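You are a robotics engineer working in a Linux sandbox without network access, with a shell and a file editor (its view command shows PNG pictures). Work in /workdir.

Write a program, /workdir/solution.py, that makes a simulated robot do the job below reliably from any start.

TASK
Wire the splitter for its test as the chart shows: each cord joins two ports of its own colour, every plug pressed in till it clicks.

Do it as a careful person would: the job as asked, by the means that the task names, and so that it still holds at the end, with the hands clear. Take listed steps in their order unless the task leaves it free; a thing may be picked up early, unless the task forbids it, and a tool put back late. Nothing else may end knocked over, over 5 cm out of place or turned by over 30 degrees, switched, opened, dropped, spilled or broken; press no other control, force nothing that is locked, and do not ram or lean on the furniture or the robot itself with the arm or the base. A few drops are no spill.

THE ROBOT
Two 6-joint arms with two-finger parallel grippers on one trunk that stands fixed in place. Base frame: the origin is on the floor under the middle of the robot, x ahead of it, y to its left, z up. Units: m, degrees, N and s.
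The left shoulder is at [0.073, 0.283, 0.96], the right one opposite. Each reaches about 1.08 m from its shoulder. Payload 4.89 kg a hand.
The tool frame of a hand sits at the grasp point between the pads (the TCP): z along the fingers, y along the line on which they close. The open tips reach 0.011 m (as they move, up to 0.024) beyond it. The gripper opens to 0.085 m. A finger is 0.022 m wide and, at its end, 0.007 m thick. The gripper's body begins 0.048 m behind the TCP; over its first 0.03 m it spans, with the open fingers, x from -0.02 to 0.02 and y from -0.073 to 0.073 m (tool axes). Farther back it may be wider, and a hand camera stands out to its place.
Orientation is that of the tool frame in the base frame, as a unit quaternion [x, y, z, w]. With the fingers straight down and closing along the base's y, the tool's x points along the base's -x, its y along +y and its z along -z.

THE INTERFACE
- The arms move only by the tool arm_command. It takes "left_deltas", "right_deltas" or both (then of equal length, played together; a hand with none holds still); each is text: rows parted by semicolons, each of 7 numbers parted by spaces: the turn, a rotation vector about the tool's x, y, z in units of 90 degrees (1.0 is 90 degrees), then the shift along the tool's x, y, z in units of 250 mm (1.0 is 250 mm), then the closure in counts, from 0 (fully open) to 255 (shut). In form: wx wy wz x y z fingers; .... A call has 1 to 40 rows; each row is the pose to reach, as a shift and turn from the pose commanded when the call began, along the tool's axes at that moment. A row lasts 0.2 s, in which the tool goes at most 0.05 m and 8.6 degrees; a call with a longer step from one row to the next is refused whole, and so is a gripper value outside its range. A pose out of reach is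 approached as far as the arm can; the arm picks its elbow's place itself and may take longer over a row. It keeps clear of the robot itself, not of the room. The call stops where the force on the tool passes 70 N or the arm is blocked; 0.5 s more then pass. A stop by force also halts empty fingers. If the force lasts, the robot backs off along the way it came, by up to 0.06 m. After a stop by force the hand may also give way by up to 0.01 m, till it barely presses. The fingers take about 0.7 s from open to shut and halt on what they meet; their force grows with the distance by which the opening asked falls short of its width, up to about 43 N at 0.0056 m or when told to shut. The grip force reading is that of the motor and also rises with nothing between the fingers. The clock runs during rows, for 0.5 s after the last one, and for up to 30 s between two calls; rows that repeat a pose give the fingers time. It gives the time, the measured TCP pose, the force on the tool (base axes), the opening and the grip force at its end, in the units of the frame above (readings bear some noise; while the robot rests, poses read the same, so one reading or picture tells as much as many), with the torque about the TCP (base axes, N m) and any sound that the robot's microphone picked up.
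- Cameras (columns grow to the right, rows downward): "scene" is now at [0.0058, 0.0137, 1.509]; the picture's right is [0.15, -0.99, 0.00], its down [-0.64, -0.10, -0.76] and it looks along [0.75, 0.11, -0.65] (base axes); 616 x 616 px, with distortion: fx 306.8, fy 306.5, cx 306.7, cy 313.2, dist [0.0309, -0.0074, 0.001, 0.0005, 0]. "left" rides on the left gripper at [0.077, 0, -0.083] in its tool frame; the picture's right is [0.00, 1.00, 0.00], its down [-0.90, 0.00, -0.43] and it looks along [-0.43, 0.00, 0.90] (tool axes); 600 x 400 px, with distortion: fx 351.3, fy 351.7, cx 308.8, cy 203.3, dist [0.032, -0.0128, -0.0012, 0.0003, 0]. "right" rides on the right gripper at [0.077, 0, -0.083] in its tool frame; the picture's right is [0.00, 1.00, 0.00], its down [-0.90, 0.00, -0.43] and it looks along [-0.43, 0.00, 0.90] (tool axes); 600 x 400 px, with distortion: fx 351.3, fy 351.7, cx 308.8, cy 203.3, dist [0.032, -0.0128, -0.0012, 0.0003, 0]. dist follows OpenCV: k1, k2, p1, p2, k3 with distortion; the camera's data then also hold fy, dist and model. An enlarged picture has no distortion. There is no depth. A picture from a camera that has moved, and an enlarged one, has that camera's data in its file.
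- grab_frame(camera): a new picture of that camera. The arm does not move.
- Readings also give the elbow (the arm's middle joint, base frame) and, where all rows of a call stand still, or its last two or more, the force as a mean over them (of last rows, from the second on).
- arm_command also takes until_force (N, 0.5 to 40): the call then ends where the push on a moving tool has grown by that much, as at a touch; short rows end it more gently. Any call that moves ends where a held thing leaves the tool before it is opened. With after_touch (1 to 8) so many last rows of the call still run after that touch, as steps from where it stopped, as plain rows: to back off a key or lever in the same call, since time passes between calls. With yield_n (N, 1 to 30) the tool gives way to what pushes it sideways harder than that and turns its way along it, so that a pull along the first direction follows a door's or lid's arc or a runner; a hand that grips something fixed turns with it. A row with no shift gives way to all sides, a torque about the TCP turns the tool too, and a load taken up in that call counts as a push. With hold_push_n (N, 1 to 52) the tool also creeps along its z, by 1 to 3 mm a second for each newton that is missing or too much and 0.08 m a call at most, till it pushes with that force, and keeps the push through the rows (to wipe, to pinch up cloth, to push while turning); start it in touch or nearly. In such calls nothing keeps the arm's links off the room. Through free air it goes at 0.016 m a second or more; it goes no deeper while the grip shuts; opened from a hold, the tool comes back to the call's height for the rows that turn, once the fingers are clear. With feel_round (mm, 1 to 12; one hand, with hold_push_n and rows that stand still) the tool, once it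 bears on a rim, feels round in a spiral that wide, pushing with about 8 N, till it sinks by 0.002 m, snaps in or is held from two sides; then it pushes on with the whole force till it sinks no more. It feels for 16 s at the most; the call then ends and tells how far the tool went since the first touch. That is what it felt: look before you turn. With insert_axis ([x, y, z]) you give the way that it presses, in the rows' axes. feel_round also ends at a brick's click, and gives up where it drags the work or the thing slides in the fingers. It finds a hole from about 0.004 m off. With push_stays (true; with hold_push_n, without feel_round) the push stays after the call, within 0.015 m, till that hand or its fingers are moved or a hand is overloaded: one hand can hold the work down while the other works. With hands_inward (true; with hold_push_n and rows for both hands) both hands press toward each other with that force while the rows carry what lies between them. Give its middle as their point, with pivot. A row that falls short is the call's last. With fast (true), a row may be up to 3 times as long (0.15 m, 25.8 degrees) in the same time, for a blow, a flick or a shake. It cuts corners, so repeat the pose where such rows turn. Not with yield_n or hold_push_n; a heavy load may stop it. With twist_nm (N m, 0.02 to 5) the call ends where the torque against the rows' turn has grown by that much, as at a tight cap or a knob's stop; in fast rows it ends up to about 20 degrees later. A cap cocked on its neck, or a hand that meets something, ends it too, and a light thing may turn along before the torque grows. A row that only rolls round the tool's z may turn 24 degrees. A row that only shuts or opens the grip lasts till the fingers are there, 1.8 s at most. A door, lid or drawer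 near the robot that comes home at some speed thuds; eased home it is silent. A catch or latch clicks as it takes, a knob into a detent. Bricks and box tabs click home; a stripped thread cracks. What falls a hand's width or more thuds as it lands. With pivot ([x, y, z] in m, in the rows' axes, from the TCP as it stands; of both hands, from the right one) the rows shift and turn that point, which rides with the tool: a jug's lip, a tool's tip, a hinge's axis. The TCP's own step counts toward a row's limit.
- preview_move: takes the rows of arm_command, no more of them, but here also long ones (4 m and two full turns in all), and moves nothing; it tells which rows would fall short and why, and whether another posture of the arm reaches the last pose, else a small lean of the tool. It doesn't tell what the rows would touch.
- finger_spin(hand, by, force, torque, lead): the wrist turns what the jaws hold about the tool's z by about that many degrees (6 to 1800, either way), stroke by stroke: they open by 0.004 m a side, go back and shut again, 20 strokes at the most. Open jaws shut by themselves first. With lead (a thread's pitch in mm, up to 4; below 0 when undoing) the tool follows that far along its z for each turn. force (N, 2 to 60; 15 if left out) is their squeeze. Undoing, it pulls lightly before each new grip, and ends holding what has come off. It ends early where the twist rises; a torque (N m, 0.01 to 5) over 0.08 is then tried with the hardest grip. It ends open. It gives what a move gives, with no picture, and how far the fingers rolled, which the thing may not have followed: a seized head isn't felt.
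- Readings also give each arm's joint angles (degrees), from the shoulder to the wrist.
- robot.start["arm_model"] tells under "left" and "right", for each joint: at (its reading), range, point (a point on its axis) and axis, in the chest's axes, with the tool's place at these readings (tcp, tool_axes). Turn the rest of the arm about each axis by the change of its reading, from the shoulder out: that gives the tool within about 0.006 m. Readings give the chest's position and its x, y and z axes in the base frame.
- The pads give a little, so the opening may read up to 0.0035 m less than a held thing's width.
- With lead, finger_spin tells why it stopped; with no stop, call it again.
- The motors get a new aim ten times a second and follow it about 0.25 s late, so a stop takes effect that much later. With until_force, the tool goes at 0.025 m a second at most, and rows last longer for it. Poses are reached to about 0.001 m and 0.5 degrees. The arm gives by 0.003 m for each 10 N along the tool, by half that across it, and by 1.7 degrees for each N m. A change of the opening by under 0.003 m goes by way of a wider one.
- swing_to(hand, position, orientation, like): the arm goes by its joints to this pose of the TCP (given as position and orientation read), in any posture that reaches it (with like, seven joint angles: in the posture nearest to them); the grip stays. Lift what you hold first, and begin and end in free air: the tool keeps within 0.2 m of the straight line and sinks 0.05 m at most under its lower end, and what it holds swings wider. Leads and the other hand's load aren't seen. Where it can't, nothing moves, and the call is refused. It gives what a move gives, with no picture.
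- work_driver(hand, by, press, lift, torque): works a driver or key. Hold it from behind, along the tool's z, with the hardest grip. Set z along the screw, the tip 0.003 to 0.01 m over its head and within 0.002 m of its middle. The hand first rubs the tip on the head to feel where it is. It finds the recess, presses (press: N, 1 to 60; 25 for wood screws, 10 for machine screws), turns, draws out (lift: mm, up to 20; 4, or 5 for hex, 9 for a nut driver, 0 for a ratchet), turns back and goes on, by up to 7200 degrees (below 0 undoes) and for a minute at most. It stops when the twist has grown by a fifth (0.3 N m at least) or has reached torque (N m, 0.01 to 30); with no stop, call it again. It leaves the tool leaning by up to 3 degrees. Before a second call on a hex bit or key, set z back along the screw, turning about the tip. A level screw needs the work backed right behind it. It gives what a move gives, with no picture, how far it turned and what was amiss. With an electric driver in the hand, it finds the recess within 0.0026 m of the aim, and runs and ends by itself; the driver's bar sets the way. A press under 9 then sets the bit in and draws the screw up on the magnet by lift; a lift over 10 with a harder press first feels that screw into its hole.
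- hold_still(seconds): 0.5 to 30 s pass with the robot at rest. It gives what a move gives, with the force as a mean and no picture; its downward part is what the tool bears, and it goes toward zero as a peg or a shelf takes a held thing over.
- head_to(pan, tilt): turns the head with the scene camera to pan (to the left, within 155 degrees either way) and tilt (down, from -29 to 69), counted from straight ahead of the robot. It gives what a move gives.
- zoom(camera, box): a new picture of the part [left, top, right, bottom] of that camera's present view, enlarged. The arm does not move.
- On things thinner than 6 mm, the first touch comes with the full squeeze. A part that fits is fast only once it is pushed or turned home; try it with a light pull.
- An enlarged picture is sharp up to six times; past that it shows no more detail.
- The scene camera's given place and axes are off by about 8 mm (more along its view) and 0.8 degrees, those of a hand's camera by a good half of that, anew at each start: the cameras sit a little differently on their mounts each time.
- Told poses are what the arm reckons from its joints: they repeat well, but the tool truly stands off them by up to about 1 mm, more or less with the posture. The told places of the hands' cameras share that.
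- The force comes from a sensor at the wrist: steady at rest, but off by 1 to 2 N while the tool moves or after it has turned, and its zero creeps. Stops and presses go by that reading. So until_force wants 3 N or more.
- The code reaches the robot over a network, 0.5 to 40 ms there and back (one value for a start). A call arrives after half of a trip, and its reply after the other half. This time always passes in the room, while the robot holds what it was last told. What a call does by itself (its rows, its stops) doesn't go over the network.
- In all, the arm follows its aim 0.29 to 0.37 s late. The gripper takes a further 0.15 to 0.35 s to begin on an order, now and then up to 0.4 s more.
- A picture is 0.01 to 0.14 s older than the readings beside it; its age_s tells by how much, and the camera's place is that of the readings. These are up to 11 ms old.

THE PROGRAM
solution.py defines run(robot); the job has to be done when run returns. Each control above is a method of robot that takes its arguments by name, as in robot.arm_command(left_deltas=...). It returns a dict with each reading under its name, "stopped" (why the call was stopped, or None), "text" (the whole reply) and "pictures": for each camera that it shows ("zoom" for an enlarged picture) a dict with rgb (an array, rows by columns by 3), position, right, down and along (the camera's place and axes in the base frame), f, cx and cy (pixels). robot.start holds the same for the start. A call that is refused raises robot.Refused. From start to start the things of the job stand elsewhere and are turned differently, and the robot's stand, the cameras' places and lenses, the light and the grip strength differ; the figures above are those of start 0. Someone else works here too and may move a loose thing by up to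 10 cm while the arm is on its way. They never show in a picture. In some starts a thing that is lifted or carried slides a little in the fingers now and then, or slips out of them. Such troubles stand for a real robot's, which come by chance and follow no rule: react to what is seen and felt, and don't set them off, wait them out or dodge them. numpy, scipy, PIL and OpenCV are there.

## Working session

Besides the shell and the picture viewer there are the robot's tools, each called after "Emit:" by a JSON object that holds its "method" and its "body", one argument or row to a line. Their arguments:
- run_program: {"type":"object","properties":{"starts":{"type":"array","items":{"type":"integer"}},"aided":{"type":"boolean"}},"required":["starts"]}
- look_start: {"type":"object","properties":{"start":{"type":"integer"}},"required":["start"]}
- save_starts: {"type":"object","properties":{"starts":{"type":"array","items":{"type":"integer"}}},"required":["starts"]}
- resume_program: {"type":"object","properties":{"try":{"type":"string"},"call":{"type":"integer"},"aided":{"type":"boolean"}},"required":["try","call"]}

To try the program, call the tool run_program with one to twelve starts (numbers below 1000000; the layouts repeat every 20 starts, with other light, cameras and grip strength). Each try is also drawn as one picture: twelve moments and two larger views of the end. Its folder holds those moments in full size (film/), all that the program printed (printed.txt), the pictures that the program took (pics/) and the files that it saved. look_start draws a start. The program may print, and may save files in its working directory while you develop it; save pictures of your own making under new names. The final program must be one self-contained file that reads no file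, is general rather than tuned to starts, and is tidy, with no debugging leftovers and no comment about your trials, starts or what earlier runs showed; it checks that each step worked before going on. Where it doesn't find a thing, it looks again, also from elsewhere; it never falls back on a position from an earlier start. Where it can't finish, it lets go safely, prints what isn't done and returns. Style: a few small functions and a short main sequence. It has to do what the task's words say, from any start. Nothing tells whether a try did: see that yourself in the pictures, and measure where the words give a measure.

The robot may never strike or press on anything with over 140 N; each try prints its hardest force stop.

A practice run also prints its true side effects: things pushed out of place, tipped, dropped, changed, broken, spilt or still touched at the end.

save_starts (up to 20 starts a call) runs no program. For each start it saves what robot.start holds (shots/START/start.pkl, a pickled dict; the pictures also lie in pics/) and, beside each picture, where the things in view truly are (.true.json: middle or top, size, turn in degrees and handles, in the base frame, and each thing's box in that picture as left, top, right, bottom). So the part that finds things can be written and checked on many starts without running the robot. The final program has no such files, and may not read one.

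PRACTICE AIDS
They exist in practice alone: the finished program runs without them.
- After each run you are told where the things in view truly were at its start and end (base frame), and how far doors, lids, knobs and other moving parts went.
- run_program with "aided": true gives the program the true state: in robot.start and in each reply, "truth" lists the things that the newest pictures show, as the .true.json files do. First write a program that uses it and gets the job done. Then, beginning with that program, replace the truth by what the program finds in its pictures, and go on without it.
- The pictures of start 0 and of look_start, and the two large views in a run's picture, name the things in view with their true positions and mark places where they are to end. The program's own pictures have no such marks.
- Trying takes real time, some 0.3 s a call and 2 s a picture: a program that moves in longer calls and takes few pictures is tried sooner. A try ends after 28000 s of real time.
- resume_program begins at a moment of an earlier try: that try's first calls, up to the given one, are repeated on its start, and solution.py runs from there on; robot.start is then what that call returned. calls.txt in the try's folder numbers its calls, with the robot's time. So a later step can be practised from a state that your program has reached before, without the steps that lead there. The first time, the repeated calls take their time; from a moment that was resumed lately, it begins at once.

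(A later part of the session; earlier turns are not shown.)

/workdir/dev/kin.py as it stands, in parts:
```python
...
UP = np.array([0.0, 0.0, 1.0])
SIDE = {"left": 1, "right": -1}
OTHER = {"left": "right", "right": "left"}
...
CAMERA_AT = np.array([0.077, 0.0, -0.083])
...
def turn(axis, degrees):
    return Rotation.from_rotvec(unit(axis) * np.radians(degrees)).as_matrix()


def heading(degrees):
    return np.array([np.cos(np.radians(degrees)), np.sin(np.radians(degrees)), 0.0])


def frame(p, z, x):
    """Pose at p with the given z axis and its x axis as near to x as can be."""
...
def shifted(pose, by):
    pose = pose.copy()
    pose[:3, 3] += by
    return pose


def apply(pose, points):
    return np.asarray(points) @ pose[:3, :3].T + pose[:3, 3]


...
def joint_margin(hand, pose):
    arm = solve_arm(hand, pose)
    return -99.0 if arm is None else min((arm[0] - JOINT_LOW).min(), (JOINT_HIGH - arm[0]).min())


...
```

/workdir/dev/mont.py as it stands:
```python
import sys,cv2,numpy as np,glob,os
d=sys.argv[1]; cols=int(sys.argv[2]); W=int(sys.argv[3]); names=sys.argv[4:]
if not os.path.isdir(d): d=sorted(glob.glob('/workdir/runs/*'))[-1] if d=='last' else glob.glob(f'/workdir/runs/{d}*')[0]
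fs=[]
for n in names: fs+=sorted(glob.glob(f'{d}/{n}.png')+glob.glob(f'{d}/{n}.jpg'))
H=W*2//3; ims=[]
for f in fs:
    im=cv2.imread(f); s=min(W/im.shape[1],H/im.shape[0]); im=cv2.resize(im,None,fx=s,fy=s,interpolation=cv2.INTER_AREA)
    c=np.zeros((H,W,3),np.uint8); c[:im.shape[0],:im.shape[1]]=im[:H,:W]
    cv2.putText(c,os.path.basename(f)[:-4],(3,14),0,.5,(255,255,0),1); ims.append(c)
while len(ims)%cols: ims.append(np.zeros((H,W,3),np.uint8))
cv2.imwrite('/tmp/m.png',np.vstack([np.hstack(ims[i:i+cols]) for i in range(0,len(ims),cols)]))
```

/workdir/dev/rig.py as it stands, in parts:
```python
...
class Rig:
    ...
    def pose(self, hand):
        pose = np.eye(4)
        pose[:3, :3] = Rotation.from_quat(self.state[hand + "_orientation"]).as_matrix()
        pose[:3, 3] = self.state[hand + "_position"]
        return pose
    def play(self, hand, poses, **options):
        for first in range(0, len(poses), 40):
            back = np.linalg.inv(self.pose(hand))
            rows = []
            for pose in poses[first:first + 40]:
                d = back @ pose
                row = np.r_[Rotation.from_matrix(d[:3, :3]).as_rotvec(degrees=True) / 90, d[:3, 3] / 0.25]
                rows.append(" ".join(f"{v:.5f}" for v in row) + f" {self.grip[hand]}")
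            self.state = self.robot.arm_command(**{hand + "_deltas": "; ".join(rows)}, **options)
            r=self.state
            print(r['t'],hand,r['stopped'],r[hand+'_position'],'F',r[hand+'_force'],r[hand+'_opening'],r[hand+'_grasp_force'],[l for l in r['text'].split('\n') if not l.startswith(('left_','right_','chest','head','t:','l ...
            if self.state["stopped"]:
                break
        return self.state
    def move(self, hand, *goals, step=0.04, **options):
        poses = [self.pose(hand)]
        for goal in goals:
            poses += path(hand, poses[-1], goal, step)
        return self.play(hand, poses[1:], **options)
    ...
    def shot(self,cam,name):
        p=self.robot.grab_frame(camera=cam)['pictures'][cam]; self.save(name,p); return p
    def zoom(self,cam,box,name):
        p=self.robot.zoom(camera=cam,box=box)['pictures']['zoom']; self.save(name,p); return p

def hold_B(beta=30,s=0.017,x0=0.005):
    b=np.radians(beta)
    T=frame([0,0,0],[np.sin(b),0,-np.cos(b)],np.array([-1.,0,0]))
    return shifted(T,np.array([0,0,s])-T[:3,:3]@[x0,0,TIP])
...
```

View /tmp/m.png

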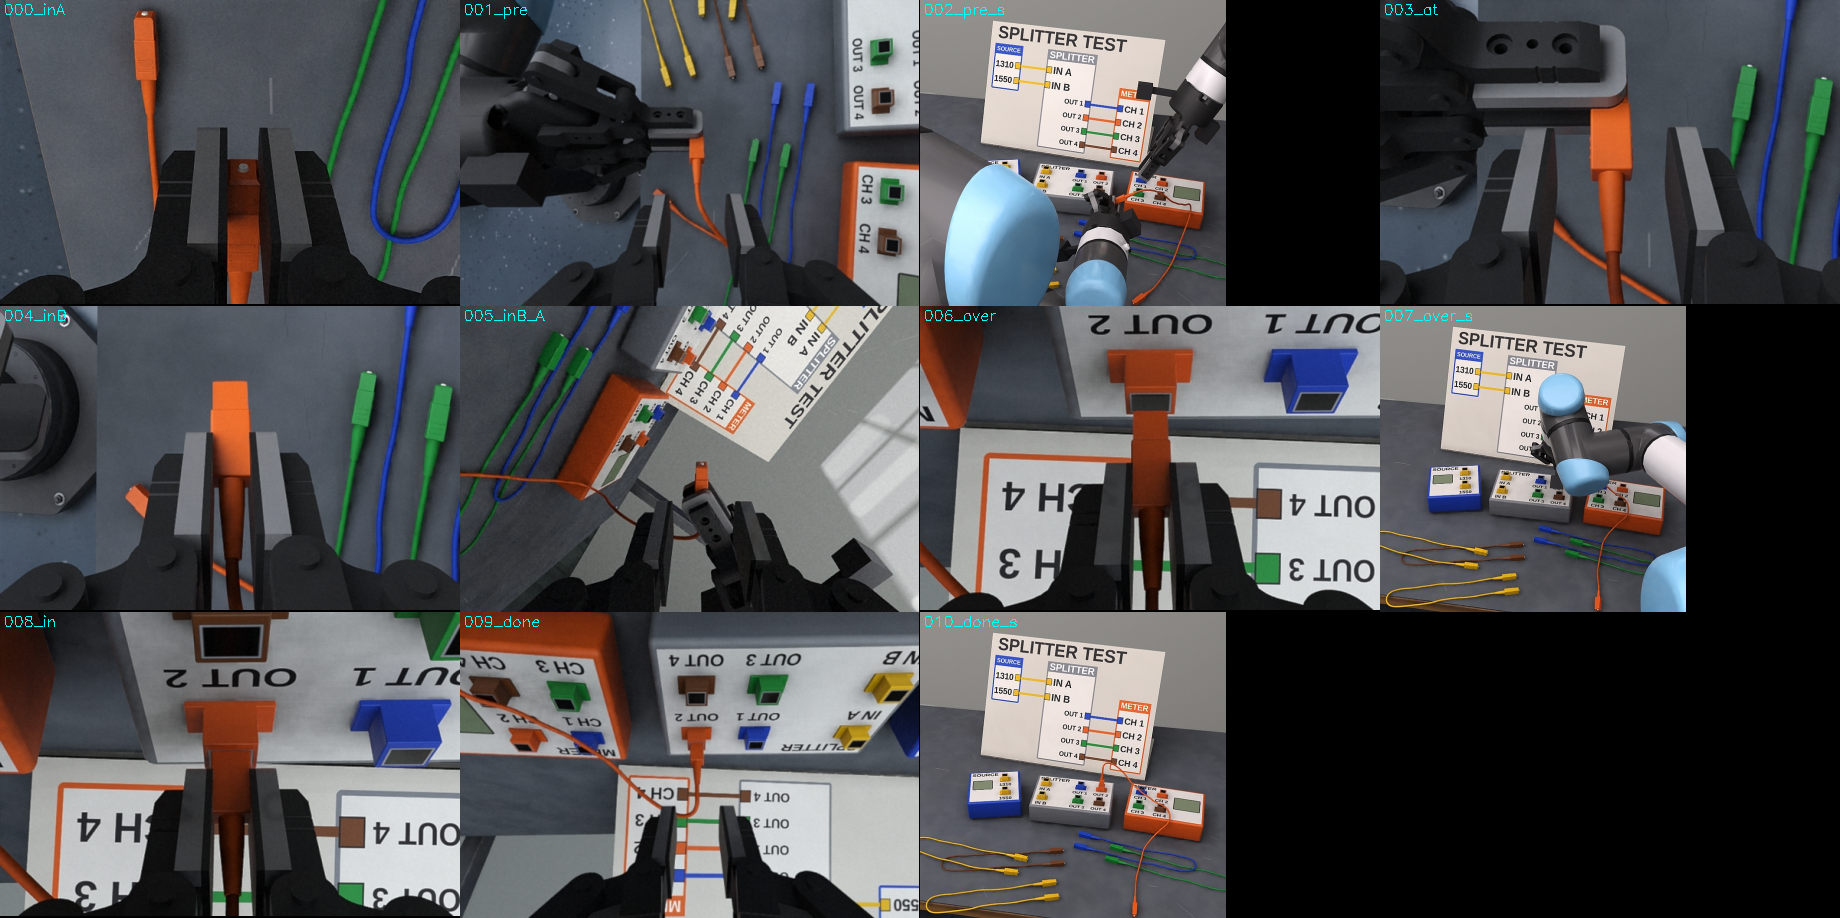

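```bash
cd /workdir; cat runs/005*/calls.txt | sed -n 19,26p; cat > dev/e5.py <<'E'
def run(robot):
    g=Rig(robot); B='right'; g.grip[B]=255
    import builtins
    P=frame([0.9171,0.075,0.802],UP,heading(0))
    def trial(off,rot,feel):
        Q=P.copy(); Q[:3,:3]=Rotation.from_rotvec(rot,degrees=True).as_matrix()@P[:3,:3]
        T=shifted(Q@hold_B(),np.array(off)/1e3+0.003*UP)
        g.move(B,T); g.move(B,T)
        t=g.state['t']
        if feel:
            ax=g.pose(B)[:3,:3].T@-UP
            r=g.play(B,[g.pose(B)]*3,hold_push_n=feel,feel_round=4,insert_axis=list(ax))
        else:
            r=g.move(B,shifted(T,-0.010*UP),until_force=6)
        print('TRIAL',off,rot,feel,round(r['t']-t,1),((g.pose(B)[:3,3]-(P@hold_B())[:3,3])*1e3).round(1),r[B+'_force'],'snap' in r['text'])
        if 'snap' in r['text']:
            r=g.move(B,shifted(g.pose(B),0.02*UP),until_force=35); print('TRIAL pull',r['stopped'] and r['stopped'][30:70],((g.pose(B)[:3,3]-(P@hold_B())[:3,3])*1e3).round(1),r[B+'_force'],r.get('heard'),r[B+'_opening'])
            return True
        g.move(B,shifted(T,0.003*UP))
    for off in ([0,0,0],[1,0,0],[2,0,0],[-1,0,0],[-2,0,0],[0,1,0],[0,2,0],[0,-1,0],[0,-2,0]): trial(off,[0,0,0],0)
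    for rot in ([0,5,0],[0,-5,0],[5,0,0],[0,0,5],[0,0,10],[0,10,0],[0,0,90])[:-1]: trial([0,0,0],rot,0)
    trial([3,2,0],[0,5,3],20)
    g.zoom(B,[210,150,410,350],'in')
E
cat dev/kin.py dev/rig.py dev/e5.py | sed "s/^            print(r\['t'\],hand/            0 and print(r['t'],hand/" > solution.py
```

```text
19 29.5 s arm_command
20 33.8 s arm_command
21 35.3 s arm_command
22 35.3 s zoom
23 35.3 s zoom
24 39.4 s arm_command
25 39.4 s zoom
26 40.9 s arm_command
```

Emit:
{"method": "resume_program", "body": {
  "try": "005_start0",
  "call": 21
}}

```text
start 0: the program crashed; ended at 90 s after 56 calls; force stops 0; side effects: rig cord b is still touched; picture: runs/006_start0/film.png
truly, at the start (base frame, m): yellow test cord middle [0.611, 0.271, 0.742]; yellow test plug middle [0.632, 0.144, 0.745], turned 164.0 degrees; yellow test plug middle [0.666, 0.155, 0.745], turned 172.0 degrees; yellow test cord middle [0.72, 0.355, 0.743]; yellow test plug middle [0.684, 0.235, 0.745], turned -89.0 degrees; yellow test plug middle [0.726, 0.224, 0.745], turned -97.0 degrees; blue test cord middle [0.775, -0.036, 0.742]; blue test plug middle [0.776, 0.093, 0.745], turned 127.0 degrees; blue test plug middle [0.811, 0.087, 0.745], turned 143.0 degrees; orange test cord middle [0.658, -0.159, 0.742]; orange test plug middle [0.647, -0.031, 0.745], turned 88.0 degrees; orange test plug middle [0.683, -0.033, 0.745], turned 80.0 degrees; green test cord middle [0.742, -0.103, 0.742]; green test plug middle [0.748, 0.025, 0.745], turned 78.0 degrees; green test plug middle [0.783, 0.018, 0.745], turned 79.0 degrees; brown test cord middle [0.708, 0.276, 0.742]
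truly, at the end (base frame, m): yellow test cord middle [0.611, 0.271, 0.742]; yellow test plug middle [0.632, 0.144, 0.745], turned 164.0 degrees; yellow test plug middle [0.666, 0.155, 0.745], turned 172.0 degrees; yellow test cord middle [0.72, 0.355, 0.743]; yellow test plug middle [0.684, 0.235, 0.745], turned -89.0 degrees; yellow test plug middle [0.726, 0.224, 0.745], turned -97.0 degrees; blue test cord middle [0.775, -0.036, 0.742]; blue test plug middle [0.776, 0.093, 0.745], turned 127.0 degrees; blue test plug middle [0.811, 0.087, 0.745], turned 143.0 degrees; orange test cord middle [0.832, -0.013, 0.795]; orange test plug middle [0.64, -0.019, 0.745], turned 161.0 degrees; orange test plug middle [0.917, 0.075, 0.83], turned 100.0 degrees; green test cord middle [0.742, -0.103, 0.742]; green test plug middle [0.748, 0.025, 0.745], turned 80.0 degrees; green test plug middle [0.783, 0.018, 0.745], turned 78.0 degrees; brown test cord middle [0.708, 0.276, 0.742]
TRIAL [0, 0, 0] [0, 0, 0] 0 1.1 [-0.   0.3 -3.2] [-0.9, -0.5, 4.8] False
TRIAL [1, 0, 0] [0, 0, 0] 0 1.3 [ 0.7 -0.2 -3.3] [0.7, 0.4, 0.5] False
TRIAL [2, 0, 0] [0, 0, 0] 0 1.1 [ 1.4  0.2 -1.4] [-2.9, 0.3, -0.3] False
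TRIAL [-1, 0, 0] [0, 0, 0] 0 1.1 [-0.4  0.2 -3.5] [2.5, 0.3, 4.8] False
TRIAL [-2, 0, 0] [0, 0, 0] 0 1.2 [-2.4  0.  -0.9] [1.0, 0.5, 1.7] False
TRIAL [0, 1, 0] [0, 0, 0] 0 1.4 [-0.2  0.  -3.4] [0.5, -0.9, 0.5] False
TRIAL [0, 2, 0] [0, 0, 0] 0 1.1 [ 0.3  0.7 -1. ] [-0.3, -2.6, 0.3] False
TRIAL [0, -1, 0] [0, 0, 0] 0 1.1 [-0.1  0.3 -3.3] [0.2, 1.6, 5.0] False
TRIAL [0, -2, 0] [0, 0, 0] 0 1.1 [ 0.2 -2.1 -1.1] [0.2, 0.3, 1.0] False
TRIAL [0, 0, 0] [0, 5, 0] 0 1.6 [ 3.4  0.4 -2.9] [0.5, -0.3, 0.8] False
TRIAL [0, 0, 0] [0, -5, 0] 0 1.0 [-3.4  0.2 -4.1] [-0.8, -0.6, 4.5] False
TRIAL [0, 0, 0] [5, 0, 0] 0 1.3 [-0.1 -3.3 -3.5] [-0.1, -0.4, 0.8] False
TRIAL [0, 0, 0] [0, 0, 5] 0 1.0 [ 0.1 -0.7 -2.8] [-1.9, -0.3, 5.3] False
TRIAL [0, 0, 0] [0, 0, 10] 0 1.2 [ 0.4 -1.1 -0.6] [0.3, -0.2, -0.1] False
Traceback (most recent call last):
  File "solution.py", line 214, in run
    for rot in ([0,5,0],[0,-5,0],[5,0,0],[0,0,5],[0,0,10],[0,10,0],[0,0,90])[:-1]: trial([0,0,0],rot,0)
                                                                                   ~~~~~^^^^^^^^^^^^^^^
  File "solution.py", line 201, in trial
    g.move(B,T); g.move(B,T)
    ~~~~~~^^^^^
  File "solution.py", line 152, in move
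    poses += path(hand, poses[-1], goal, step)
TypeError: 'NoneType' object is not iterable
```

```bash
cd /workdir; cat > dev/e5.py <<'E'
def run(robot):
    g=Rig(robot); B='right'; g.grip[B]=255
    P=frame([0.9171,0.075,0.802],UP,heading(0)); T=P@hold_B()
    def rep(tag):
        r=g.state; print(tag,((g.pose(B)[:3,3]-T[:3,3])*1e3).round(1),r[B+'_force'],r[B+'_opening'],r.get('heard'),(r['stopped'] or '')[30:70])
    def down(d,**kw):
        g.move(B,shifted(g.pose(B),-d*UP),**kw); rep(f'd{d}')
    g.move(B,shifted(T,0.002*UP)); rep('start')
    for k in range(14): down(0.0015)
    for k in range(14): down(-0.002)
    g.move(B,shifted(T,0.004*UP)); rep('start')
    g.zoom(B,[210,150,410,350],'in')
    g.move(B,shifted(T,-0.02*UP),until_force=25); rep('push')
    print(g.state.keys())
E
cat dev/kin.py dev/rig.py dev/e5.py | sed "s/^            print(r\['t'\],hand/            0 and print(r['t'],hand/" > solution.py
```

```text
(no output)
```

Emit:
{"method": "resume_program", "body": {
  "try": "005_start0",
  "call": 21
}}

```text
start 0: the program ran to its end; ended at 67 s after 32 calls; force stops 0; side effects: rig cord b is still touched; picture: runs/007_start0/film.png
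truly, at the start (base frame, m): yellow test cord middle [0.611, 0.271, 0.742]; yellow test plug middle [0.632, 0.144, 0.745], turned 164.0 degrees; yellow test plug middle [0.666, 0.155, 0.745], turned 172.0 degrees; yellow test cord middle [0.72, 0.355, 0.743]; yellow test plug middle [0.684, 0.235, 0.745], turned -89.0 degrees; yellow test plug middle [0.726, 0.224, 0.745], turned -97.0 degrees; blue test cord middle [0.775, -0.036, 0.742]; blue test plug middle [0.776, 0.093, 0.745], turned 127.0 degrees; blue test plug middle [0.811, 0.087, 0.745], turned 143.0 degrees; orange test cord middle [0.658, -0.159, 0.742]; orange test plug middle [0.647, -0.031, 0.745], turned 88.0 degrees; orange test plug middle [0.683, -0.033, 0.745], turned 80.0 degrees; green test cord middle [0.742, -0.103, 0.742]; green test plug middle [0.748, 0.025, 0.745], turned 78.0 degrees; green test plug middle [0.783, 0.018, 0.745], turned 79.0 degrees; brown test cord middle [0.708, 0.276, 0.742]
truly, at the end (base frame, m): yellow test cord middle [0.611, 0.271, 0.742]; yellow test plug middle [0.632, 0.144, 0.745], turned 164.0 degrees; yellow test plug middle [0.666, 0.155, 0.745], turned 172.0 degrees; yellow test cord middle [0.72, 0.355, 0.743]; yellow test plug middle [0.684, 0.235, 0.745], turned -89.0 degrees; yellow test plug middle [0.726, 0.224, 0.745], turned -97.0 degrees; blue test cord middle [0.775, -0.036, 0.742]; blue test plug middle [0.776, 0.093, 0.745], turned 127.0 degrees; blue test plug middle [0.811, 0.087, 0.745], turned 143.0 degrees; orange test cord middle [0.832, -0.015, 0.79]; orange test plug middle [0.64, -0.019, 0.745], turned -158.0 degrees; orange test plug middle [0.916, 0.075, 0.813], turned 90.0 degrees; green test cord middle [0.742, -0.103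, 0.742]; green test plug middle [0.748, 0.025, 0.745], turned 80.0 degrees; green test plug middle [0.783, 0.018, 0.745], turned 78.0 degrees; brown test cord middle [0.708, 0.276, 0.742]
start [0.2 0.2 2.1] [0.1, -1.3, 0.5] 0.0099 None 
d0.0015 [0.1 0.1 0.1] [0.7, -0.8, 0.5] 0.0099 None 
d0.0015 [ 0.3  0.4 -0.6] [2.6, -0.6, 0.8] 0.0099 None 
d0.0015 [ 0.4  0.5 -1.7] [1.8, -0.6, 2.3] 0.0099 None 
d0.0015 [ 0.5  0.4 -2.7] [0.8, -0.7, 3.6] 0.0099 None 
d0.0015 [ 0.4  0.4 -3.2] [0.2, -1.1, 4.9] 0.0099 None 
d0.0015 [ 0.4  0.6 -4. ] [0.6, -1.3, 6.2] 0.0099 None 
d0.0015 [ 0.4  0.2 -4.7] [0.2, -1.5, 8.2] 0.0099 None 
d0.0015 [ 0.3  0.2 -5.2] [0.1, -1.8, 9.5] 0.0099 None 
d0.0015 [ 0.1  0.2 -5.8] [-0.5, -2.1, 10.8] 0.0099 None 
d0.0015 [ 0.4  0.4 -9.3] [0.9, -2.0, 8.0] 0.0099 snap 
d0.0015 [  0.4   0.2 -10.4] [0.4, -1.8, 8.7] 0.0099 None 
d0.0015 [  0.3   0.2 -10.5] [0.4, -2.2, 10.2] 0.0099 None 
d0.0015 [  0.3   0.2 -10.7] [0.0, -2.1, 11.6] 0.0099 None 
d0.0015 [  0.3   0.2 -11.1] [0.1, -2.4, 14.3] 0.0099 None 
d-0.002 [  0.3   0.2 -11.2] [0.3, -2.1, 11.9] 0.0099 None 
d-0.002 [  0.3   0.2 -11.2] [0.5, -1.6, 9.0] 0.0099 None 
d-0.002 [  0.4   0.2 -11.2] [0.4, -1.6, 6.5] 0.0099 None 
d-0.002 [  0.5   0.2 -11.2] [1.2, -1.3, 3.0] 0.0099 None 
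d-0.002 [  0.5   0.1 -11.1] [3.8, 0.1, 0.5] 0.0099 None 
d-0.002 [ -0.1  -0.1 -10.8] [0.3, -1.4, -2.4] 0.0099 None 
d-0.002 [ 0.4  0.5 -7.8] [-0.1, 0.2, -3.3] 0.0099 None 
d-0.002 [ 0.4  0.  -2.8] [2.3, -0.5, 3.7] 0.0099 pop 
d-0.002 [ 0.4  0.  -2.8] [3.2, 0.1, 1.9] 0.0099 None 
d-0.002 [ 0.4  0.  -2.6] [3.6, 0.4, 0.4] 0.0099 None 
d-0.002 [ 0.5 -0.1  2.6] [0.7, 0.4, 0.6] 0.0099 None 
d-0.002 [ 0.4 -0.2  4.4] [0.7, -0.3, 0.5] 0.0099 None 
d-0.002 [0.4 0.1 6.5] [0.4, -0.9, 0.1] 0.0099 None 
d-0.002 [0.3 0.  8.3] [0.5, -0.3, -0.3] 0.0099 None 
start [0.6 0.1 4.7] [1.1, -0.5, 0.5] 0.0099 None 
push [ -0.4   0.2 -11. ] [-3.5, -2.5, 13.6] 0.0099 snap 
dict_keys(['stopped', 'text', 't', 'left_position', 'left_orientation', 'left_force', 'left_torque', 'left_opening', 'left_grasp_force', 'left_joint angles', 'left_elbow', 'right_position', 'right_orientation', 'right_force', 'right_torque', 'right_opening', 'right_grasp_force', 'right_joint angles', 'right_elbow', "right joints allow a turn about the tool's z of", 'chest position', 'chest axes', 'head pan, tilt', 'heard', 'pictures'])
```

```bash
cd /workdir
cat > dev/e6.py <<'E'
def look_pose(target,dist,yaw,pitch):
    along=np.sin(np.radians(pitch))*heading(yaw)-np.cos(np.radians(pitch))*UP
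    z=turn(heading(yaw+90),-(pitch-25.5))@-UP
    T=frame([0,0,0],z,-heading(yaw))
    return shifted(T,np.array(target)-dist*along-T[:3,:3]@CAMERA_AT)
def run(robot):
    g=Rig(robot)
    for h in SIDE: g.move(h,frame([0.66,0.19*SIDE[h],1.0],-UP,heading(180)))
    for h in SIDE: g.shot(h,'survey_'+h)
    for h in SIDE: g.move(h,look_pose([0.9,0.18*SIDE[h],0.8],0.33,0,35))
    for h in SIDE: g.shot(h,'scan_'+h)
E
cat dev/kin.py dev/rig.py dev/e6.py | sed "s/^            print(r\['t'\],hand/            0 and print(r['t'],hand/" > solution.py
```

```text
(no output)
```

Emit:
{"method": "run_program", "body": {
  "starts": [2,4,6,15,17,18]
}}

```text
start 2: the program ran to its end; ended at 5 s after 8 calls; force stops 0; side effects: none; picture: runs/008_start2/film.png
truly, at the start (base frame, m): yellow test cord middle [0.597, 0.269, 0.739]; yellow test plug middle [0.648, 0.152, 0.745], turned -141.0 degrees; yellow test plug middle [0.678, 0.171, 0.745], turned -169.0 degrees; yellow test cord middle [0.709, 0.147, 0.742]; yellow test plug middle [0.661, 0.028, 0.745], turned 75.0 degrees; yellow test plug middle [0.696, 0.019, 0.745], turned 77.0 degrees; blue test cord middle [0.773, -0.248, 0.743]; blue test plug middle [0.775, -0.12, 0.745], turned -101.0 degrees; blue test plug middle [0.811, -0.125, 0.745], turned -101.0 degrees; orange test cord middle [0.777, -0.122, 0.742]; orange test plug middle [0.744, 0.002, 0.745], turned 94.0 degrees; orange test plug middle [0.779, 0.006, 0.745], turned 92.0 degrees; green test cord middle [0.709, -0.251, 0.742]; green test plug middle [0.706, -0.112, 0.745], turned 94.0 degrees; green test plug middle [0.739, -0.139, 0.745], turned -82.0 degrees; brown test cord middle [0.769, 0.24, 0.742]
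truly, at the end (base frame, m): yellow test cord middle [0.597, 0.269, 0.739]; yellow test plug middle [0.648, 0.152, 0.745], turned -141.0 degrees; yellow test plug middle [0.678, 0.171, 0.745], turned -169.0 degrees; yellow test cord middle [0.709, 0.147, 0.742]; yellow test plug middle [0.661, 0.028, 0.745], turned 75.0 degrees; yellow test plug middle [0.696, 0.019, 0.745], turned 77.0 degrees; blue test cord middle [0.773, -0.248, 0.743]; blue test plug middle [0.775, -0.12, 0.745], turned -101.0 degrees; blue test plug middle [0.811, -0.125, 0.745], turned -101.0 degrees; orange test cord middle [0.777, -0.122, 0.742]; orange test plug middle [0.744, 0.002, 0.745], turned 94.0 degrees; orange test plug middle [0.779, 0.006, 0.745], turned 92.0 degrees; green test cord middle [0.709, -0.251, 0.742]; green test plug middle [0.706, -0.112, 0.745], turned 94.0 degrees; green test plug middle [0.739, -0.139, 0.745], turned -82.0 degrees; brown test cord middle [0.769, 0.24, 0.742]

start 4: the program ran to its end; ended at 7 s after 8 calls; force stops 0; side effects: none; picture: runs/008_start4/film.png
truly, at the start (base frame, m): yellow test cord middle [0.687, 0.107, 0.744]; yellow test plug middle [0.622, -0.002, 0.745], turned -43.0 degrees; yellow test plug middle [0.657, -0.019, 0.745], turned 26.0 degrees; yellow test cord middle [0.695, 0.178, 0.744]; yellow test plug middle [0.687, 0.051, 0.749], turned -78.0 degrees; yellow test plug middle [0.736, 0.053, 0.747], turned -164.0 degrees; blue test cord middle [0.79, -0.315, 0.743]; blue test plug middle [0.778, -0.188, 0.745], turned -93.0 degrees; blue test plug middle [0.814, -0.189, 0.745], turned 88.0 degrees; orange test cord middle [0.694, -0.356, 0.742]; orange test plug middle [0.632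, -0.244, 0.745], turned 112.0 degrees; orange test plug middle [0.666, -0.231, 0.745], turned 104.0 degrees; green test cord middle [0.731, -0.24, 0.742]; green test plug middle [0.65, -0.14, 0.745], turned 121.0 degrees; green test plug middle [0.681, -0.122, 0.745], turned 118.0 degrees; brown test cord middle [0.711, 0.068, 0.742]
truly, at the end (base frame, m): yellow test cord middle [0.687, 0.107, 0.744]; yellow test plug middle [0.622, -0.002, 0.745], turned -43.0 degrees; yellow test plug middle [0.657, -0.019, 0.745], turned 26.0 degrees; yellow test cord middle [0.695, 0.178, 0.744]; yellow test plug middle [0.687, 0.051, 0.749], turned -78.0 degrees; yellow test plug middle [0.736, 0.053, 0.747], turned -164.0 degrees; blue test cord middle [0.79, -0.315, 0.743]; blue test plug middle [0.778, -0.188, 0.745], turned -93.0 degrees; blue test plug middle [0.814, -0.189, 0.745], turned 88.0 degrees; orange test cord middle [0.694, -0.356, 0.742]; orange test plug middle [0.632, -0.244, 0.745], turned 112.0 degrees; orange test plug middle [0.666, -0.231, 0.745], turned 104.0 degrees; green test cord middle [0.731, -0.24, 0.742]; green test plug middle [0.65, -0.14, 0.745], turned 121.0 degrees; green test plug middle [0.681, -0.122, 0.745], turned 118.0 degrees; brown test cord middle [0.711, 0.068, 0.742]

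start 6: the program ran to its end; ended at 6 s after 8 calls; force stops 0; side effects: none; picture: runs/008_start6/film.png
truly, at the start (base frame, m): yellow test cord middle [0.606, 0.088, 0.741]; yellow test plug middle [0.635, -0.037, 0.745], turned -179.0 degrees; yellow test plug middle [0.669, -0.024, 0.745], turned -169.0 degrees; yellow test cord middle [0.733, 0.046, 0.742]; yellow test plug middle [0.707, -0.08, 0.745], turned 88.0 degrees; yellow test plug middle [0.743, -0.082, 0.745], turned 79.0 degrees; blue test cord middle [0.754, -0.306, 0.743]; blue test plug middle [0.779, -0.178, 0.745], turned -106.0 degrees; blue test plug middle [0.811, -0.194, 0.745], turned 112.0 degrees; orange test cord middle [0.669, -0.331, 0.742]; orange test plug middle [0.637, -0.207, 0.745], turned 96.0 degrees; orange test plug middle [0.673, -0.203, 0.745], turned 91.0 degrees; green test cord middle [0.745, -0.285, 0.743]; green test plug middle [0.706, -0.164, 0.745], turned 11.0 degrees; green test plug middle [0.743, -0.156, 0.745], turned 80.0 degrees; brown test cord middle [0.739, 0.147, 0.743]
truly, at the end (base frame, m): yellow test cord middle [0.606, 0.088, 0.741]; yellow test plug middle [0.635, -0.037, 0.745], turned -179.0 degrees; yellow test plug middle [0.669, -0.024, 0.745], turned -169.0 degrees; yellow test cord middle [0.733, 0.046, 0.742]; yellow test plug middle [0.707, -0.08, 0.745], turned 88.0 degrees; yellow test plug middle [0.743, -0.082, 0.745], turned 79.0 degrees; blue test cord middle [0.754, -0.306, 0.743]; blue test plug middle [0.779, -0.178, 0.745], turned -106.0 degrees; blue test plug middle [0.811, -0.194, 0.745], turned 112.0 degrees; orange test cord middle [0.669, -0.331, 0.742]; orange test plug middle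 [0.637, -0.207, 0.745], turned 96.0 degrees; orange test plug middle [0.673, -0.203, 0.745], turned 91.0 degrees; green test cord middle [0.745, -0.285, 0.743]; green test plug middle [0.706, -0.164, 0.745], turned 11.0 degrees; green test plug middle [0.743, -0.156, 0.745], turned 80.0 degrees; brown test cord middle [0.739, 0.147, 0.743]

start 15: the program ran to its end; ended at 7 s after 8 calls; force stops 0; side effects: none; picture: runs/008_start15/film.png
truly, at the start (base frame, m): yellow test cord middle [0.679, 0.3, 0.743]; yellow test plug middle [0.634, 0.18, 0.745], turned 88.0 degrees; yellow test plug middle [0.671, 0.173, 0.745], turned 99.0 degrees; yellow test cord middle [0.657, 0.354, 0.743]; yellow test plug middle [0.7, 0.24, 0.746], turned -52.0 degrees; yellow test plug middle [0.744, 0.252, 0.745], turned 135.0 degrees; blue test cord middle [0.797, -0.028, 0.742]; blue test plug middle [0.77, 0.098, 0.745], turned 95.0 degrees; blue test plug middle [0.806, 0.1, 0.745], turned 87.0 degrees; orange test cord middle [0.586, -0.088, 0.736]; orange test plug middle [0.625, 0.034, 0.745], turned -57.0 degrees; orange test plug middle [0.658, 0.018, 0.745], turned -21.0 degrees; green test cord middle [0.594, -0.023, 0.738]; green test plug middle [0.638, 0.097, 0.745], turned -53.0 degrees; green test plug middle [0.669, 0.08, 0.745], turned -11.0 degrees; brown test cord middle [0.775, 0.308, 0.742]
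truly, at the end (base frame, m): yellow test cord middle [0.679, 0.3, 0.743]; yellow test plug middle [0.634, 0.18, 0.745], turned 88.0 degrees; yellow test plug middle [0.671, 0.173, 0.745], turned 99.0 degrees; yellow test cord middle [0.657, 0.354, 0.743]; yellow test plug middle [0.7, 0.24, 0.746], turned -52.0 degrees; yellow test plug middle [0.744, 0.252, 0.745], turned 135.0 degrees; blue test cord middle [0.797, -0.028, 0.742]; blue test plug middle [0.77, 0.098, 0.745], turned 95.0 degrees; blue test plug middle [0.806, 0.1, 0.745], turned 87.0 degrees; orange test cord middle [0.586, -0.088, 0.736]; orange test plug middle [0.625, 0.034, 0.745], turned -57.0 degrees; orange test plug middle [0.658, 0.018, 0.745], turned -21.0 degrees; green test cord middle [0.594, -0.023, 0.738]; green test plug middle [0.638, 0.097, 0.745], turned -53.0 degrees; green test plug middle [0.669, 0.08, 0.745], turned -11.0 degrees; brown test cord middle [0.775, 0.308, 0.742]

start 17: the program ran to its end; ended at 6 s after 8 calls; force stops 0; side effects: none; picture: runs/008_start17/film.png
truly, at the start (base frame, m): yellow test cord middle [0.671, 0.196, 0.742]; yellow test plug middle [0.619, 0.079, 0.745], turned 74.0 degrees; yellow test plug middle [0.653, 0.068, 0.745], turned 88.0 degrees; yellow test cord middle [0.759, 0.128, 0.742]; yellow test plug middle [0.733, 0.003, 0.745], turned 33.0 degrees; yellow test plug middle [0.769, 0.001, 0.745], turned 15.0 degrees; blue test cord middle [0.747, -0.198, 0.743]; blue test plug middle [0.771, -0.071, 0.745], turned -106.0 degrees; blue test plug middle [0.804, -0.083, 0.745], turned 82.0 degrees; orange test cord middle [0.632, -0.225, 0.742]; orange test plug middle [0.621, -0.097, 0.745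], turned 87.0 degrees; orange test plug middle [0.657, -0.099, 0.745], turned 80.0 degrees; green test cord middle [0.734, -0.198, 0.743]; green test plug middle [0.7, -0.074, 0.745], turned 132.0 degrees; green test plug middle [0.736, -0.07, 0.745], turned -142.0 degrees; brown test cord middle [0.729, 0.211, 0.743]
truly, at the end (base frame, m): yellow test cord middle [0.671, 0.196, 0.742]; yellow test plug middle [0.619, 0.079, 0.745], turned 74.0 degrees; yellow test plug middle [0.653, 0.068, 0.745], turned 88.0 degrees; yellow test cord middle [0.759, 0.128, 0.742]; yellow test plug middle [0.733, 0.003, 0.745], turned 33.0 degrees; yellow test plug middle [0.769, 0.001, 0.745], turned 15.0 degrees; blue test cord middle [0.747, -0.198, 0.743]; blue test plug middle [0.771, -0.071, 0.745], turned -106.0 degrees; blue test plug middle [0.804, -0.083, 0.745], turned 82.0 degrees; orange test cord middle [0.632, -0.225, 0.742]; orange test plug middle [0.621, -0.097, 0.745], turned 87.0 degrees; orange test plug middle [0.657, -0.099, 0.745], turned 80.0 degrees; green test cord middle [0.734, -0.198, 0.743]; green test plug middle [0.7, -0.074, 0.745], turned 132.0 degrees; green test plug middle [0.736, -0.07, 0.745], turned -142.0 degrees; brown test cord middle [0.729, 0.211, 0.743]

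start 18: the program ran to its end; ended at 6 s after 8 calls; force stops 0; side effects: none; picture: runs/008_start18/film.png
truly, at the start (base frame, m): yellow test cord middle [0.611, 0.349, 0.742]; yellow test plug middle [0.624, 0.222, 0.745], turned 152.0 degrees; yellow test plug middle [0.659, 0.23, 0.745], turned 151.0 degrees; yellow test cord middle [0.786, 0.182, 0.742]; yellow test plug middle [0.721, 0.072, 0.745], turned 69.0 degrees; yellow test plug middle [0.754, 0.058, 0.745], turned 65.0 degrees; blue test cord middle [0.748, -0.192, 0.742]; blue test plug middle [0.782, -0.068, 0.745], turned 68.0 degrees; blue test plug middle [0.815, -0.083, 0.745], turned 58.0 degrees; orange test cord middle [0.682, -0.061, 0.743]; orange test plug middle [0.639, 0.059, 0.745], turned 109.0 degrees; orange test plug middle [0.674, 0.065, 0.745], turned 112.0 degrees; green test cord middle [0.673, -0.159, 0.742]; green test plug middle [0.659, -0.032, 0.745], turned 91.0 degrees; green test plug middle [0.695, -0.033, 0.745], turned 81.0 degrees; brown test cord middle [0.782, 0.257, 0.743]
truly, at the end (base frame, m): yellow test cord middle [0.611, 0.349, 0.742]; yellow test plug middle [0.624, 0.222, 0.745], turned 152.0 degrees; yellow test plug middle [0.659, 0.23, 0.745], turned 151.0 degrees; yellow test cord middle [0.786, 0.182, 0.742]; yellow test plug middle [0.721, 0.072, 0.745], turned 69.0 degrees; yellow test plug middle [0.754, 0.058, 0.745], turned 65.0 degrees; blue test cord middle [0.748, -0.192, 0.742]; blue test plug middle [0.782, -0.068, 0.745], turned 68.0 degrees; blue test plug middle [0.815, -0.083, 0.745], turned 58.0 degrees; orange test cord middle [0.682, -0.061, 0.743]; orange test plug middle [0.639, 0.059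, 0.745], turned 109.0 degrees; orange test plug middle [0.674, 0.065, 0.745], turned 112.0 degrees; green test cord middle [0.673, -0.159, 0.742]; green test plug middle [0.659, -0.032, 0.745], turned 91.0 degrees; green test plug middle [0.695, -0.033, 0.745], turned 81.0 degrees; brown test cord middle [0.782, 0.257, 0.743]
```

```bash
cd /workdir; ls runs; python3 - <<'E'
import cv2,glob,numpy as np
rows=[]
for d in sorted(glob.glob('runs/*'))[-6:]:
    rows.append(np.hstack([cv2.resize(cv2.imread(f),(420,280),interpolation=cv2.INTER_AREA) for f in sorted(glob.glob(d+'/00*.png'))]))
cv2.imwrite('/tmp/m.png',np.vstack(rows[:4]))
E
```

```text
002_start0
003_start0
004_start0
005_start0
006_start0
007_start0
008_start15
008_start17
008_start18
008_start2
008_start4
008_start6
```

View /tmp/m.png

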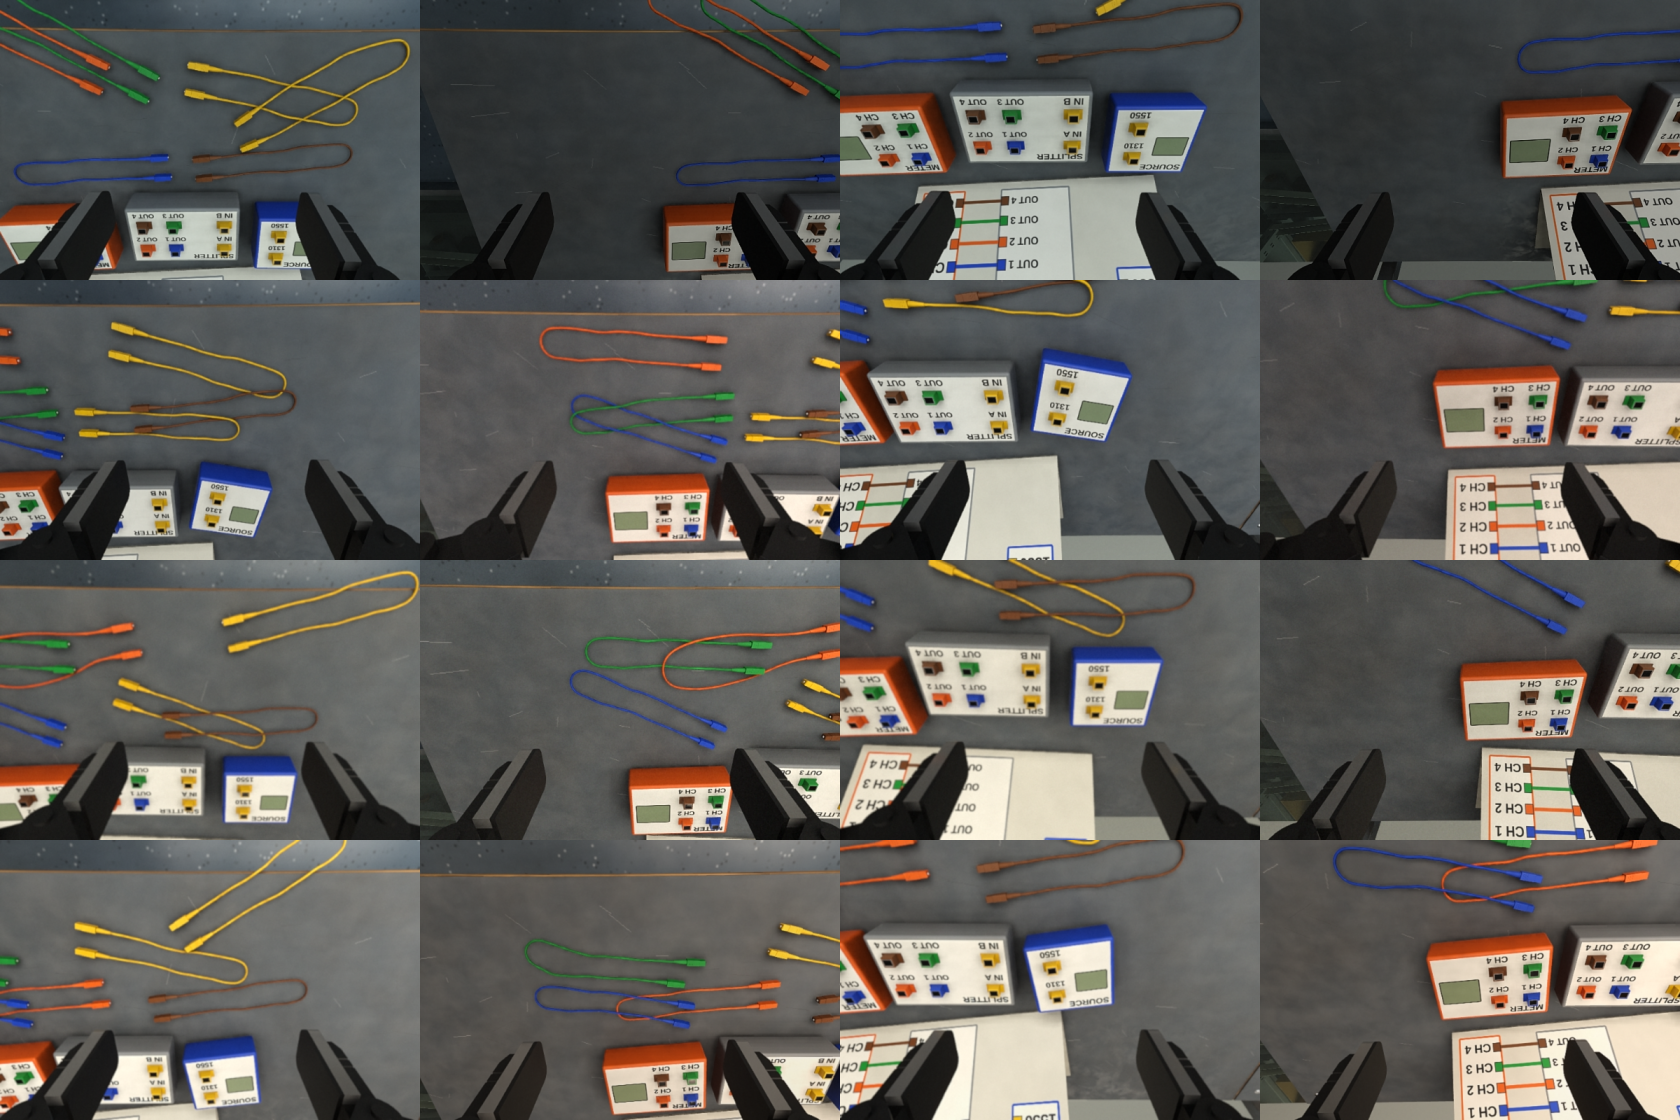

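```bash
cd /workdir; cat > dev/t_col.py <<'E'
import pickle,json,cv2,numpy as np
np.set_printoptions(precision=2,suppress=True,linewidth=200)
out={}; tabs=[]
for i in range(20):
    d=pickle.load(open(f'shots/{i}/start.pkl','rb'))
    T=json.load(open(f'shots/{i}/pics/000_scene.true.json'))['things']
    for h in ('left','right'):
        p=d['pictures'][h]; im=p['rgb'].astype(float)
        M=np.array([p['right'],p['down'],p['along']])
        def px(X):
            c=(np.array(X)-p['position'])@M.T; return (c[...,:2]/c[...,2:]*p['f']+[p['cx'],p['cy']])
        G=np.stack(np.meshgrid(np.arange(.62,.8,.005),np.arange(-.3,.4,.005)),-1).reshape(-1,2); uv=px(np.c_[G,np.full(len(G),.74)]).astype(int)
        uv=uv[(uv[:,0]>0)&(uv[:,0]<600)&(uv[:,1]>0)&(uv[:,1]<275)]
        tab=np.median(im[uv[:,1],uv[:,0]],0); tabs.append(tab)
        P=[(t['name'].split()[0],np.array(t['centre'])) for t in T if 'plug' in t['name']]
        b=[t for t in T if 'brown' in t['name']][0]; C=np.array(b['corners']); C=C[np.argsort(C[:,1])]
        dd=C[:2].mean(0)-C[2:].mean(0); dd/=np.linalg.norm(dd)
        P+=[('brown',c+0.028*dd) for c in C[:2]]
        for n,c in P:
            u,v=px(c).astype(int)
            if not(15<u<585 and 15<v<270): continue
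            w=im[v-9:v+10,u-12:u+13].reshape(-1,3)/tab
            s=w.max(1)-w.min(1); k=np.argsort(-s)[5:30]; out.setdefault(n,[]).append(np.median(w[k],0))
tabs=np.array(tabs); print('table',tabs.min(0),tabs.max(0),np.percentile(tabs/tabs.mean(1,keepdims=True),[0,50,100],axis=0))
for n,a in out.items():
    a=np.array(a); hsv=cv2.cvtColor(a[None].astype(np.float32),cv2.COLOR_RGB2HSV)[0]
    print(n,len(a),'rgb',np.median(a,0),'h',np.percentile(hsv[:,0],[0,5,50,95,100]),'s',np.percentile(hsv[:,1],[0,5,50,95,100]),'v',np.percentile(hsv[:,2],[0,5,50,95,100]))
E
python3 dev/t_col.py
```

```text
table [65. 70. 70.] [136. 141. 144.] [[0.88 0.98 0.94]
 [0.98 1.01 1.01]
 [1.06 1.03 1.13]]
yellow 115 rgb [2.43 1.96 0.37] h [37.92 42.77 45.94 51.35 53.3 ] s [0.37 0.71 0.84 0.92 0.94] v [1.1  1.99 2.43 2.83 3.02]
blue 35 rgb [0.44 0.78 1.92] h [224.36 224.59 226.47 227.45 227.68] s [0.69 0.72 0.78 0.83 0.84] v [1.6  1.76 1.92 2.1  2.1 ]
green 46 rgb [0.46 1.54 0.64] h [ 18.2  128.73 130.28 131.64 131.71] s [0.59 0.63 0.71 0.78 0.78] v [1.39 1.4  1.55 1.72 1.78]
brown 36 rgb [1.26 0.7  0.4 ] h [19.95 20.69 21.97 40.43 44.17] s [0.6  0.61 0.67 0.7  0.74] v [1.14 1.15 1.26 1.87 2.04]
orange 56 rgb [2.39 1.09 0.46] h [ 8.58 17.81 19.85 21.96 22.78] s [0.38 0.72 0.82 0.87 0.88] v [0.59 1.92 2.39 2.85 2.94]
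```

```bash
cd /workdir; cat > dev/e7.py <<'E'
def look_pose(target,dist,yaw,pitch):
    along=np.sin(np.radians(pitch))*heading(yaw)-np.cos(np.radians(pitch))*UP
    z=turn(heading(yaw+90),-(pitch-25.5))@-UP
    T=frame([0,0,0],z,-heading(yaw))
    return shifted(T,np.array(target)-dist*along-T[:3,:3]@CAMERA_AT)
def run(robot):
    g=Rig(robot)
    g.move('left',frame([0.55,0.38,1.0],-UP,heading(180)))
    for h in SIDE:
      g.move(OTHER[h],frame([0.55,-0.38*SIDE[h],1.0],-UP,heading(180)))
      for k,(yaw,pitch) in enumerate([(0,25),(-45,30),(45,30),(-20,52),(25,50),(-80,35),(80,35)]):
        T=look_pose([0.89,0.06+0.11*SIDE[h],0.8],0.22,yaw,pitch); print(h,k,joint_margin(h,T))
        if joint_margin(h,T)>0:
            g.move(h,T); g.shot(h,f'cal_{h}')
    g.move('right',frame([0.55,-0.38,1.0],-UP,heading(180)))
    g.grip['left']=205
    g.move('left',frame([0.75,0.15,0.9],-UP,heading(230)))
    g.move('right',look_pose([0.75,0.15,0.97],0.3,50,90))
    g.shot('right','hand')
    g.move('left',frame([0.75,0.15,0.9],-UP,heading(140)))
    g.shot('right','hand')
E
cat dev/kin.py dev/rig.py dev/e7.py | sed "s/^            print(r\['t'\],hand/            0 and print(r['t'],hand/" > solution.py
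```

```text
(no output)
```

Emit:
{"method": "run_program", "body": {
  "starts": [0]
}}

```text
start 0: the program ran to its end; ended at 62 s after 35 calls; force stops 0; side effects: none; picture: runs/009_start0/film.png
truly, at the start (base frame, m): yellow test cord middle [0.611, 0.271, 0.742]; yellow test plug middle [0.632, 0.144, 0.745], turned 164.0 degrees; yellow test plug middle [0.666, 0.155, 0.745], turned 172.0 degrees; yellow test cord middle [0.72, 0.355, 0.743]; yellow test plug middle [0.684, 0.235, 0.745], turned -89.0 degrees; yellow test plug middle [0.726, 0.224, 0.745], turned -97.0 degrees; blue test cord middle [0.775, -0.036, 0.742]; blue test plug middle [0.776, 0.093, 0.745], turned 127.0 degrees; blue test plug middle [0.811, 0.087, 0.745], turned 143.0 degrees; orange test cord middle [0.658, -0.159, 0.742]; orange test plug middle [0.647, -0.031, 0.745], turned 88.0 degrees; orange test plug middle [0.683, -0.033, 0.745], turned 80.0 degrees; green test cord middle [0.742, -0.103, 0.742]; green test plug middle [0.748, 0.025, 0.745], turned 78.0 degrees; green test plug middle [0.783, 0.018, 0.745], turned 79.0 degrees; brown test cord middle [0.708, 0.276, 0.742]
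truly, at the end (base frame, m): yellow test cord middle [0.611, 0.271, 0.742]; yellow test plug middle [0.632, 0.144, 0.745], turned 164.0 degrees; yellow test plug middle [0.666, 0.155, 0.745], turned 172.0 degrees; yellow test cord middle [0.72, 0.355, 0.743]; yellow test plug middle [0.684, 0.235, 0.745], turned -89.0 degrees; yellow test plug middle [0.726, 0.224, 0.745], turned -97.0 degrees; blue test cord middle [0.775, -0.036, 0.742]; blue test plug middle [0.776, 0.093, 0.745], turned 127.0 degrees; blue test plug middle [0.811, 0.087, 0.745], turned 143.0 degrees; orange test cord middle [0.658, -0.159, 0.742]; orange test plug middle [0.647, -0.031, 0.745], turned 88.0 degrees; orange test plug middle [0.683, -0.033, 0.745], turned 80.0 degrees; green test cord middle [0.742, -0.103, 0.742]; green test plug middle [0.748, 0.025, 0.745], turned 78.0 degrees; green test plug middle [0.783, 0.018, 0.745], turned 79.0 degrees; brown test cord middle [0.708, 0.276, 0.742]
left 0 27.763655002999755
left 1 37.98981960457592
left 2 31.140041497890508
left 3 61.270087885751636
left 4 52.58284985069503
left 5 35.49512587334985
left 6 16.36933234515435
right 0 2.9613347451812295
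right 1 6.47388072707319
right 2 23.06375610920452
right 3 50.23581269604513
right 4 60.762024020946214
right 5 -99.0
right 6 22.65449131557746
```

```bash
cd /workdir; python3 - <<'E'
exec(open('dev/kin.py').read())
import pickle,glob
out=[]
for f,ax in zip(sorted(glob.glob('runs/009_start0/*hand.pkl')),(1,0)):
    p,st=pickle.load(open(f,'rb')); im=cv2.imread(f[:-3]+'png')
    T=np.eye(4); T[:3,:3]=Rotation.from_quat(st['left_orientation']).as_matrix(); T[:3,3]=st['left_position']
    u,v=np.meshgrid(np.arange(-.12,.12,.0004),np.arange(-.2,.04,.0004)); X=np.zeros(u.shape+(3,)); X[...,ax]=u; X[...,2]=v
    c=(apply(T,X)-p['position'])@np.array([p['right'],p['down'],p['along']]).T
    uv=(c[...,:2]/c[...,2:]*p['f']+[p['cx'],p['cy']]).astype(np.float32)
    r=cv2.remap(im,uv[...,0],uv[...,1],cv2.INTER_CUBIC); r=(255*(r/255.)**.6).astype(np.uint8)
    for k in range(0,600,50):
        cv2.line(r,(k,0),(k,600),(0,255,255),1); cv2.line(r,(0,k),(600,k),(0,255,255),1)
        cv2.putText(r,str(int(k*.4-120)),(k,12),0,.4,(0,0,255)); cv2.putText(r,str(int(k*.4-200)),(0,k),0,.4,(0,0,255))
    out.append(r[:600,:600])
cv2.imwrite('/tmp/m.png',np.hstack(out))
E
```

```text
(no output)
```

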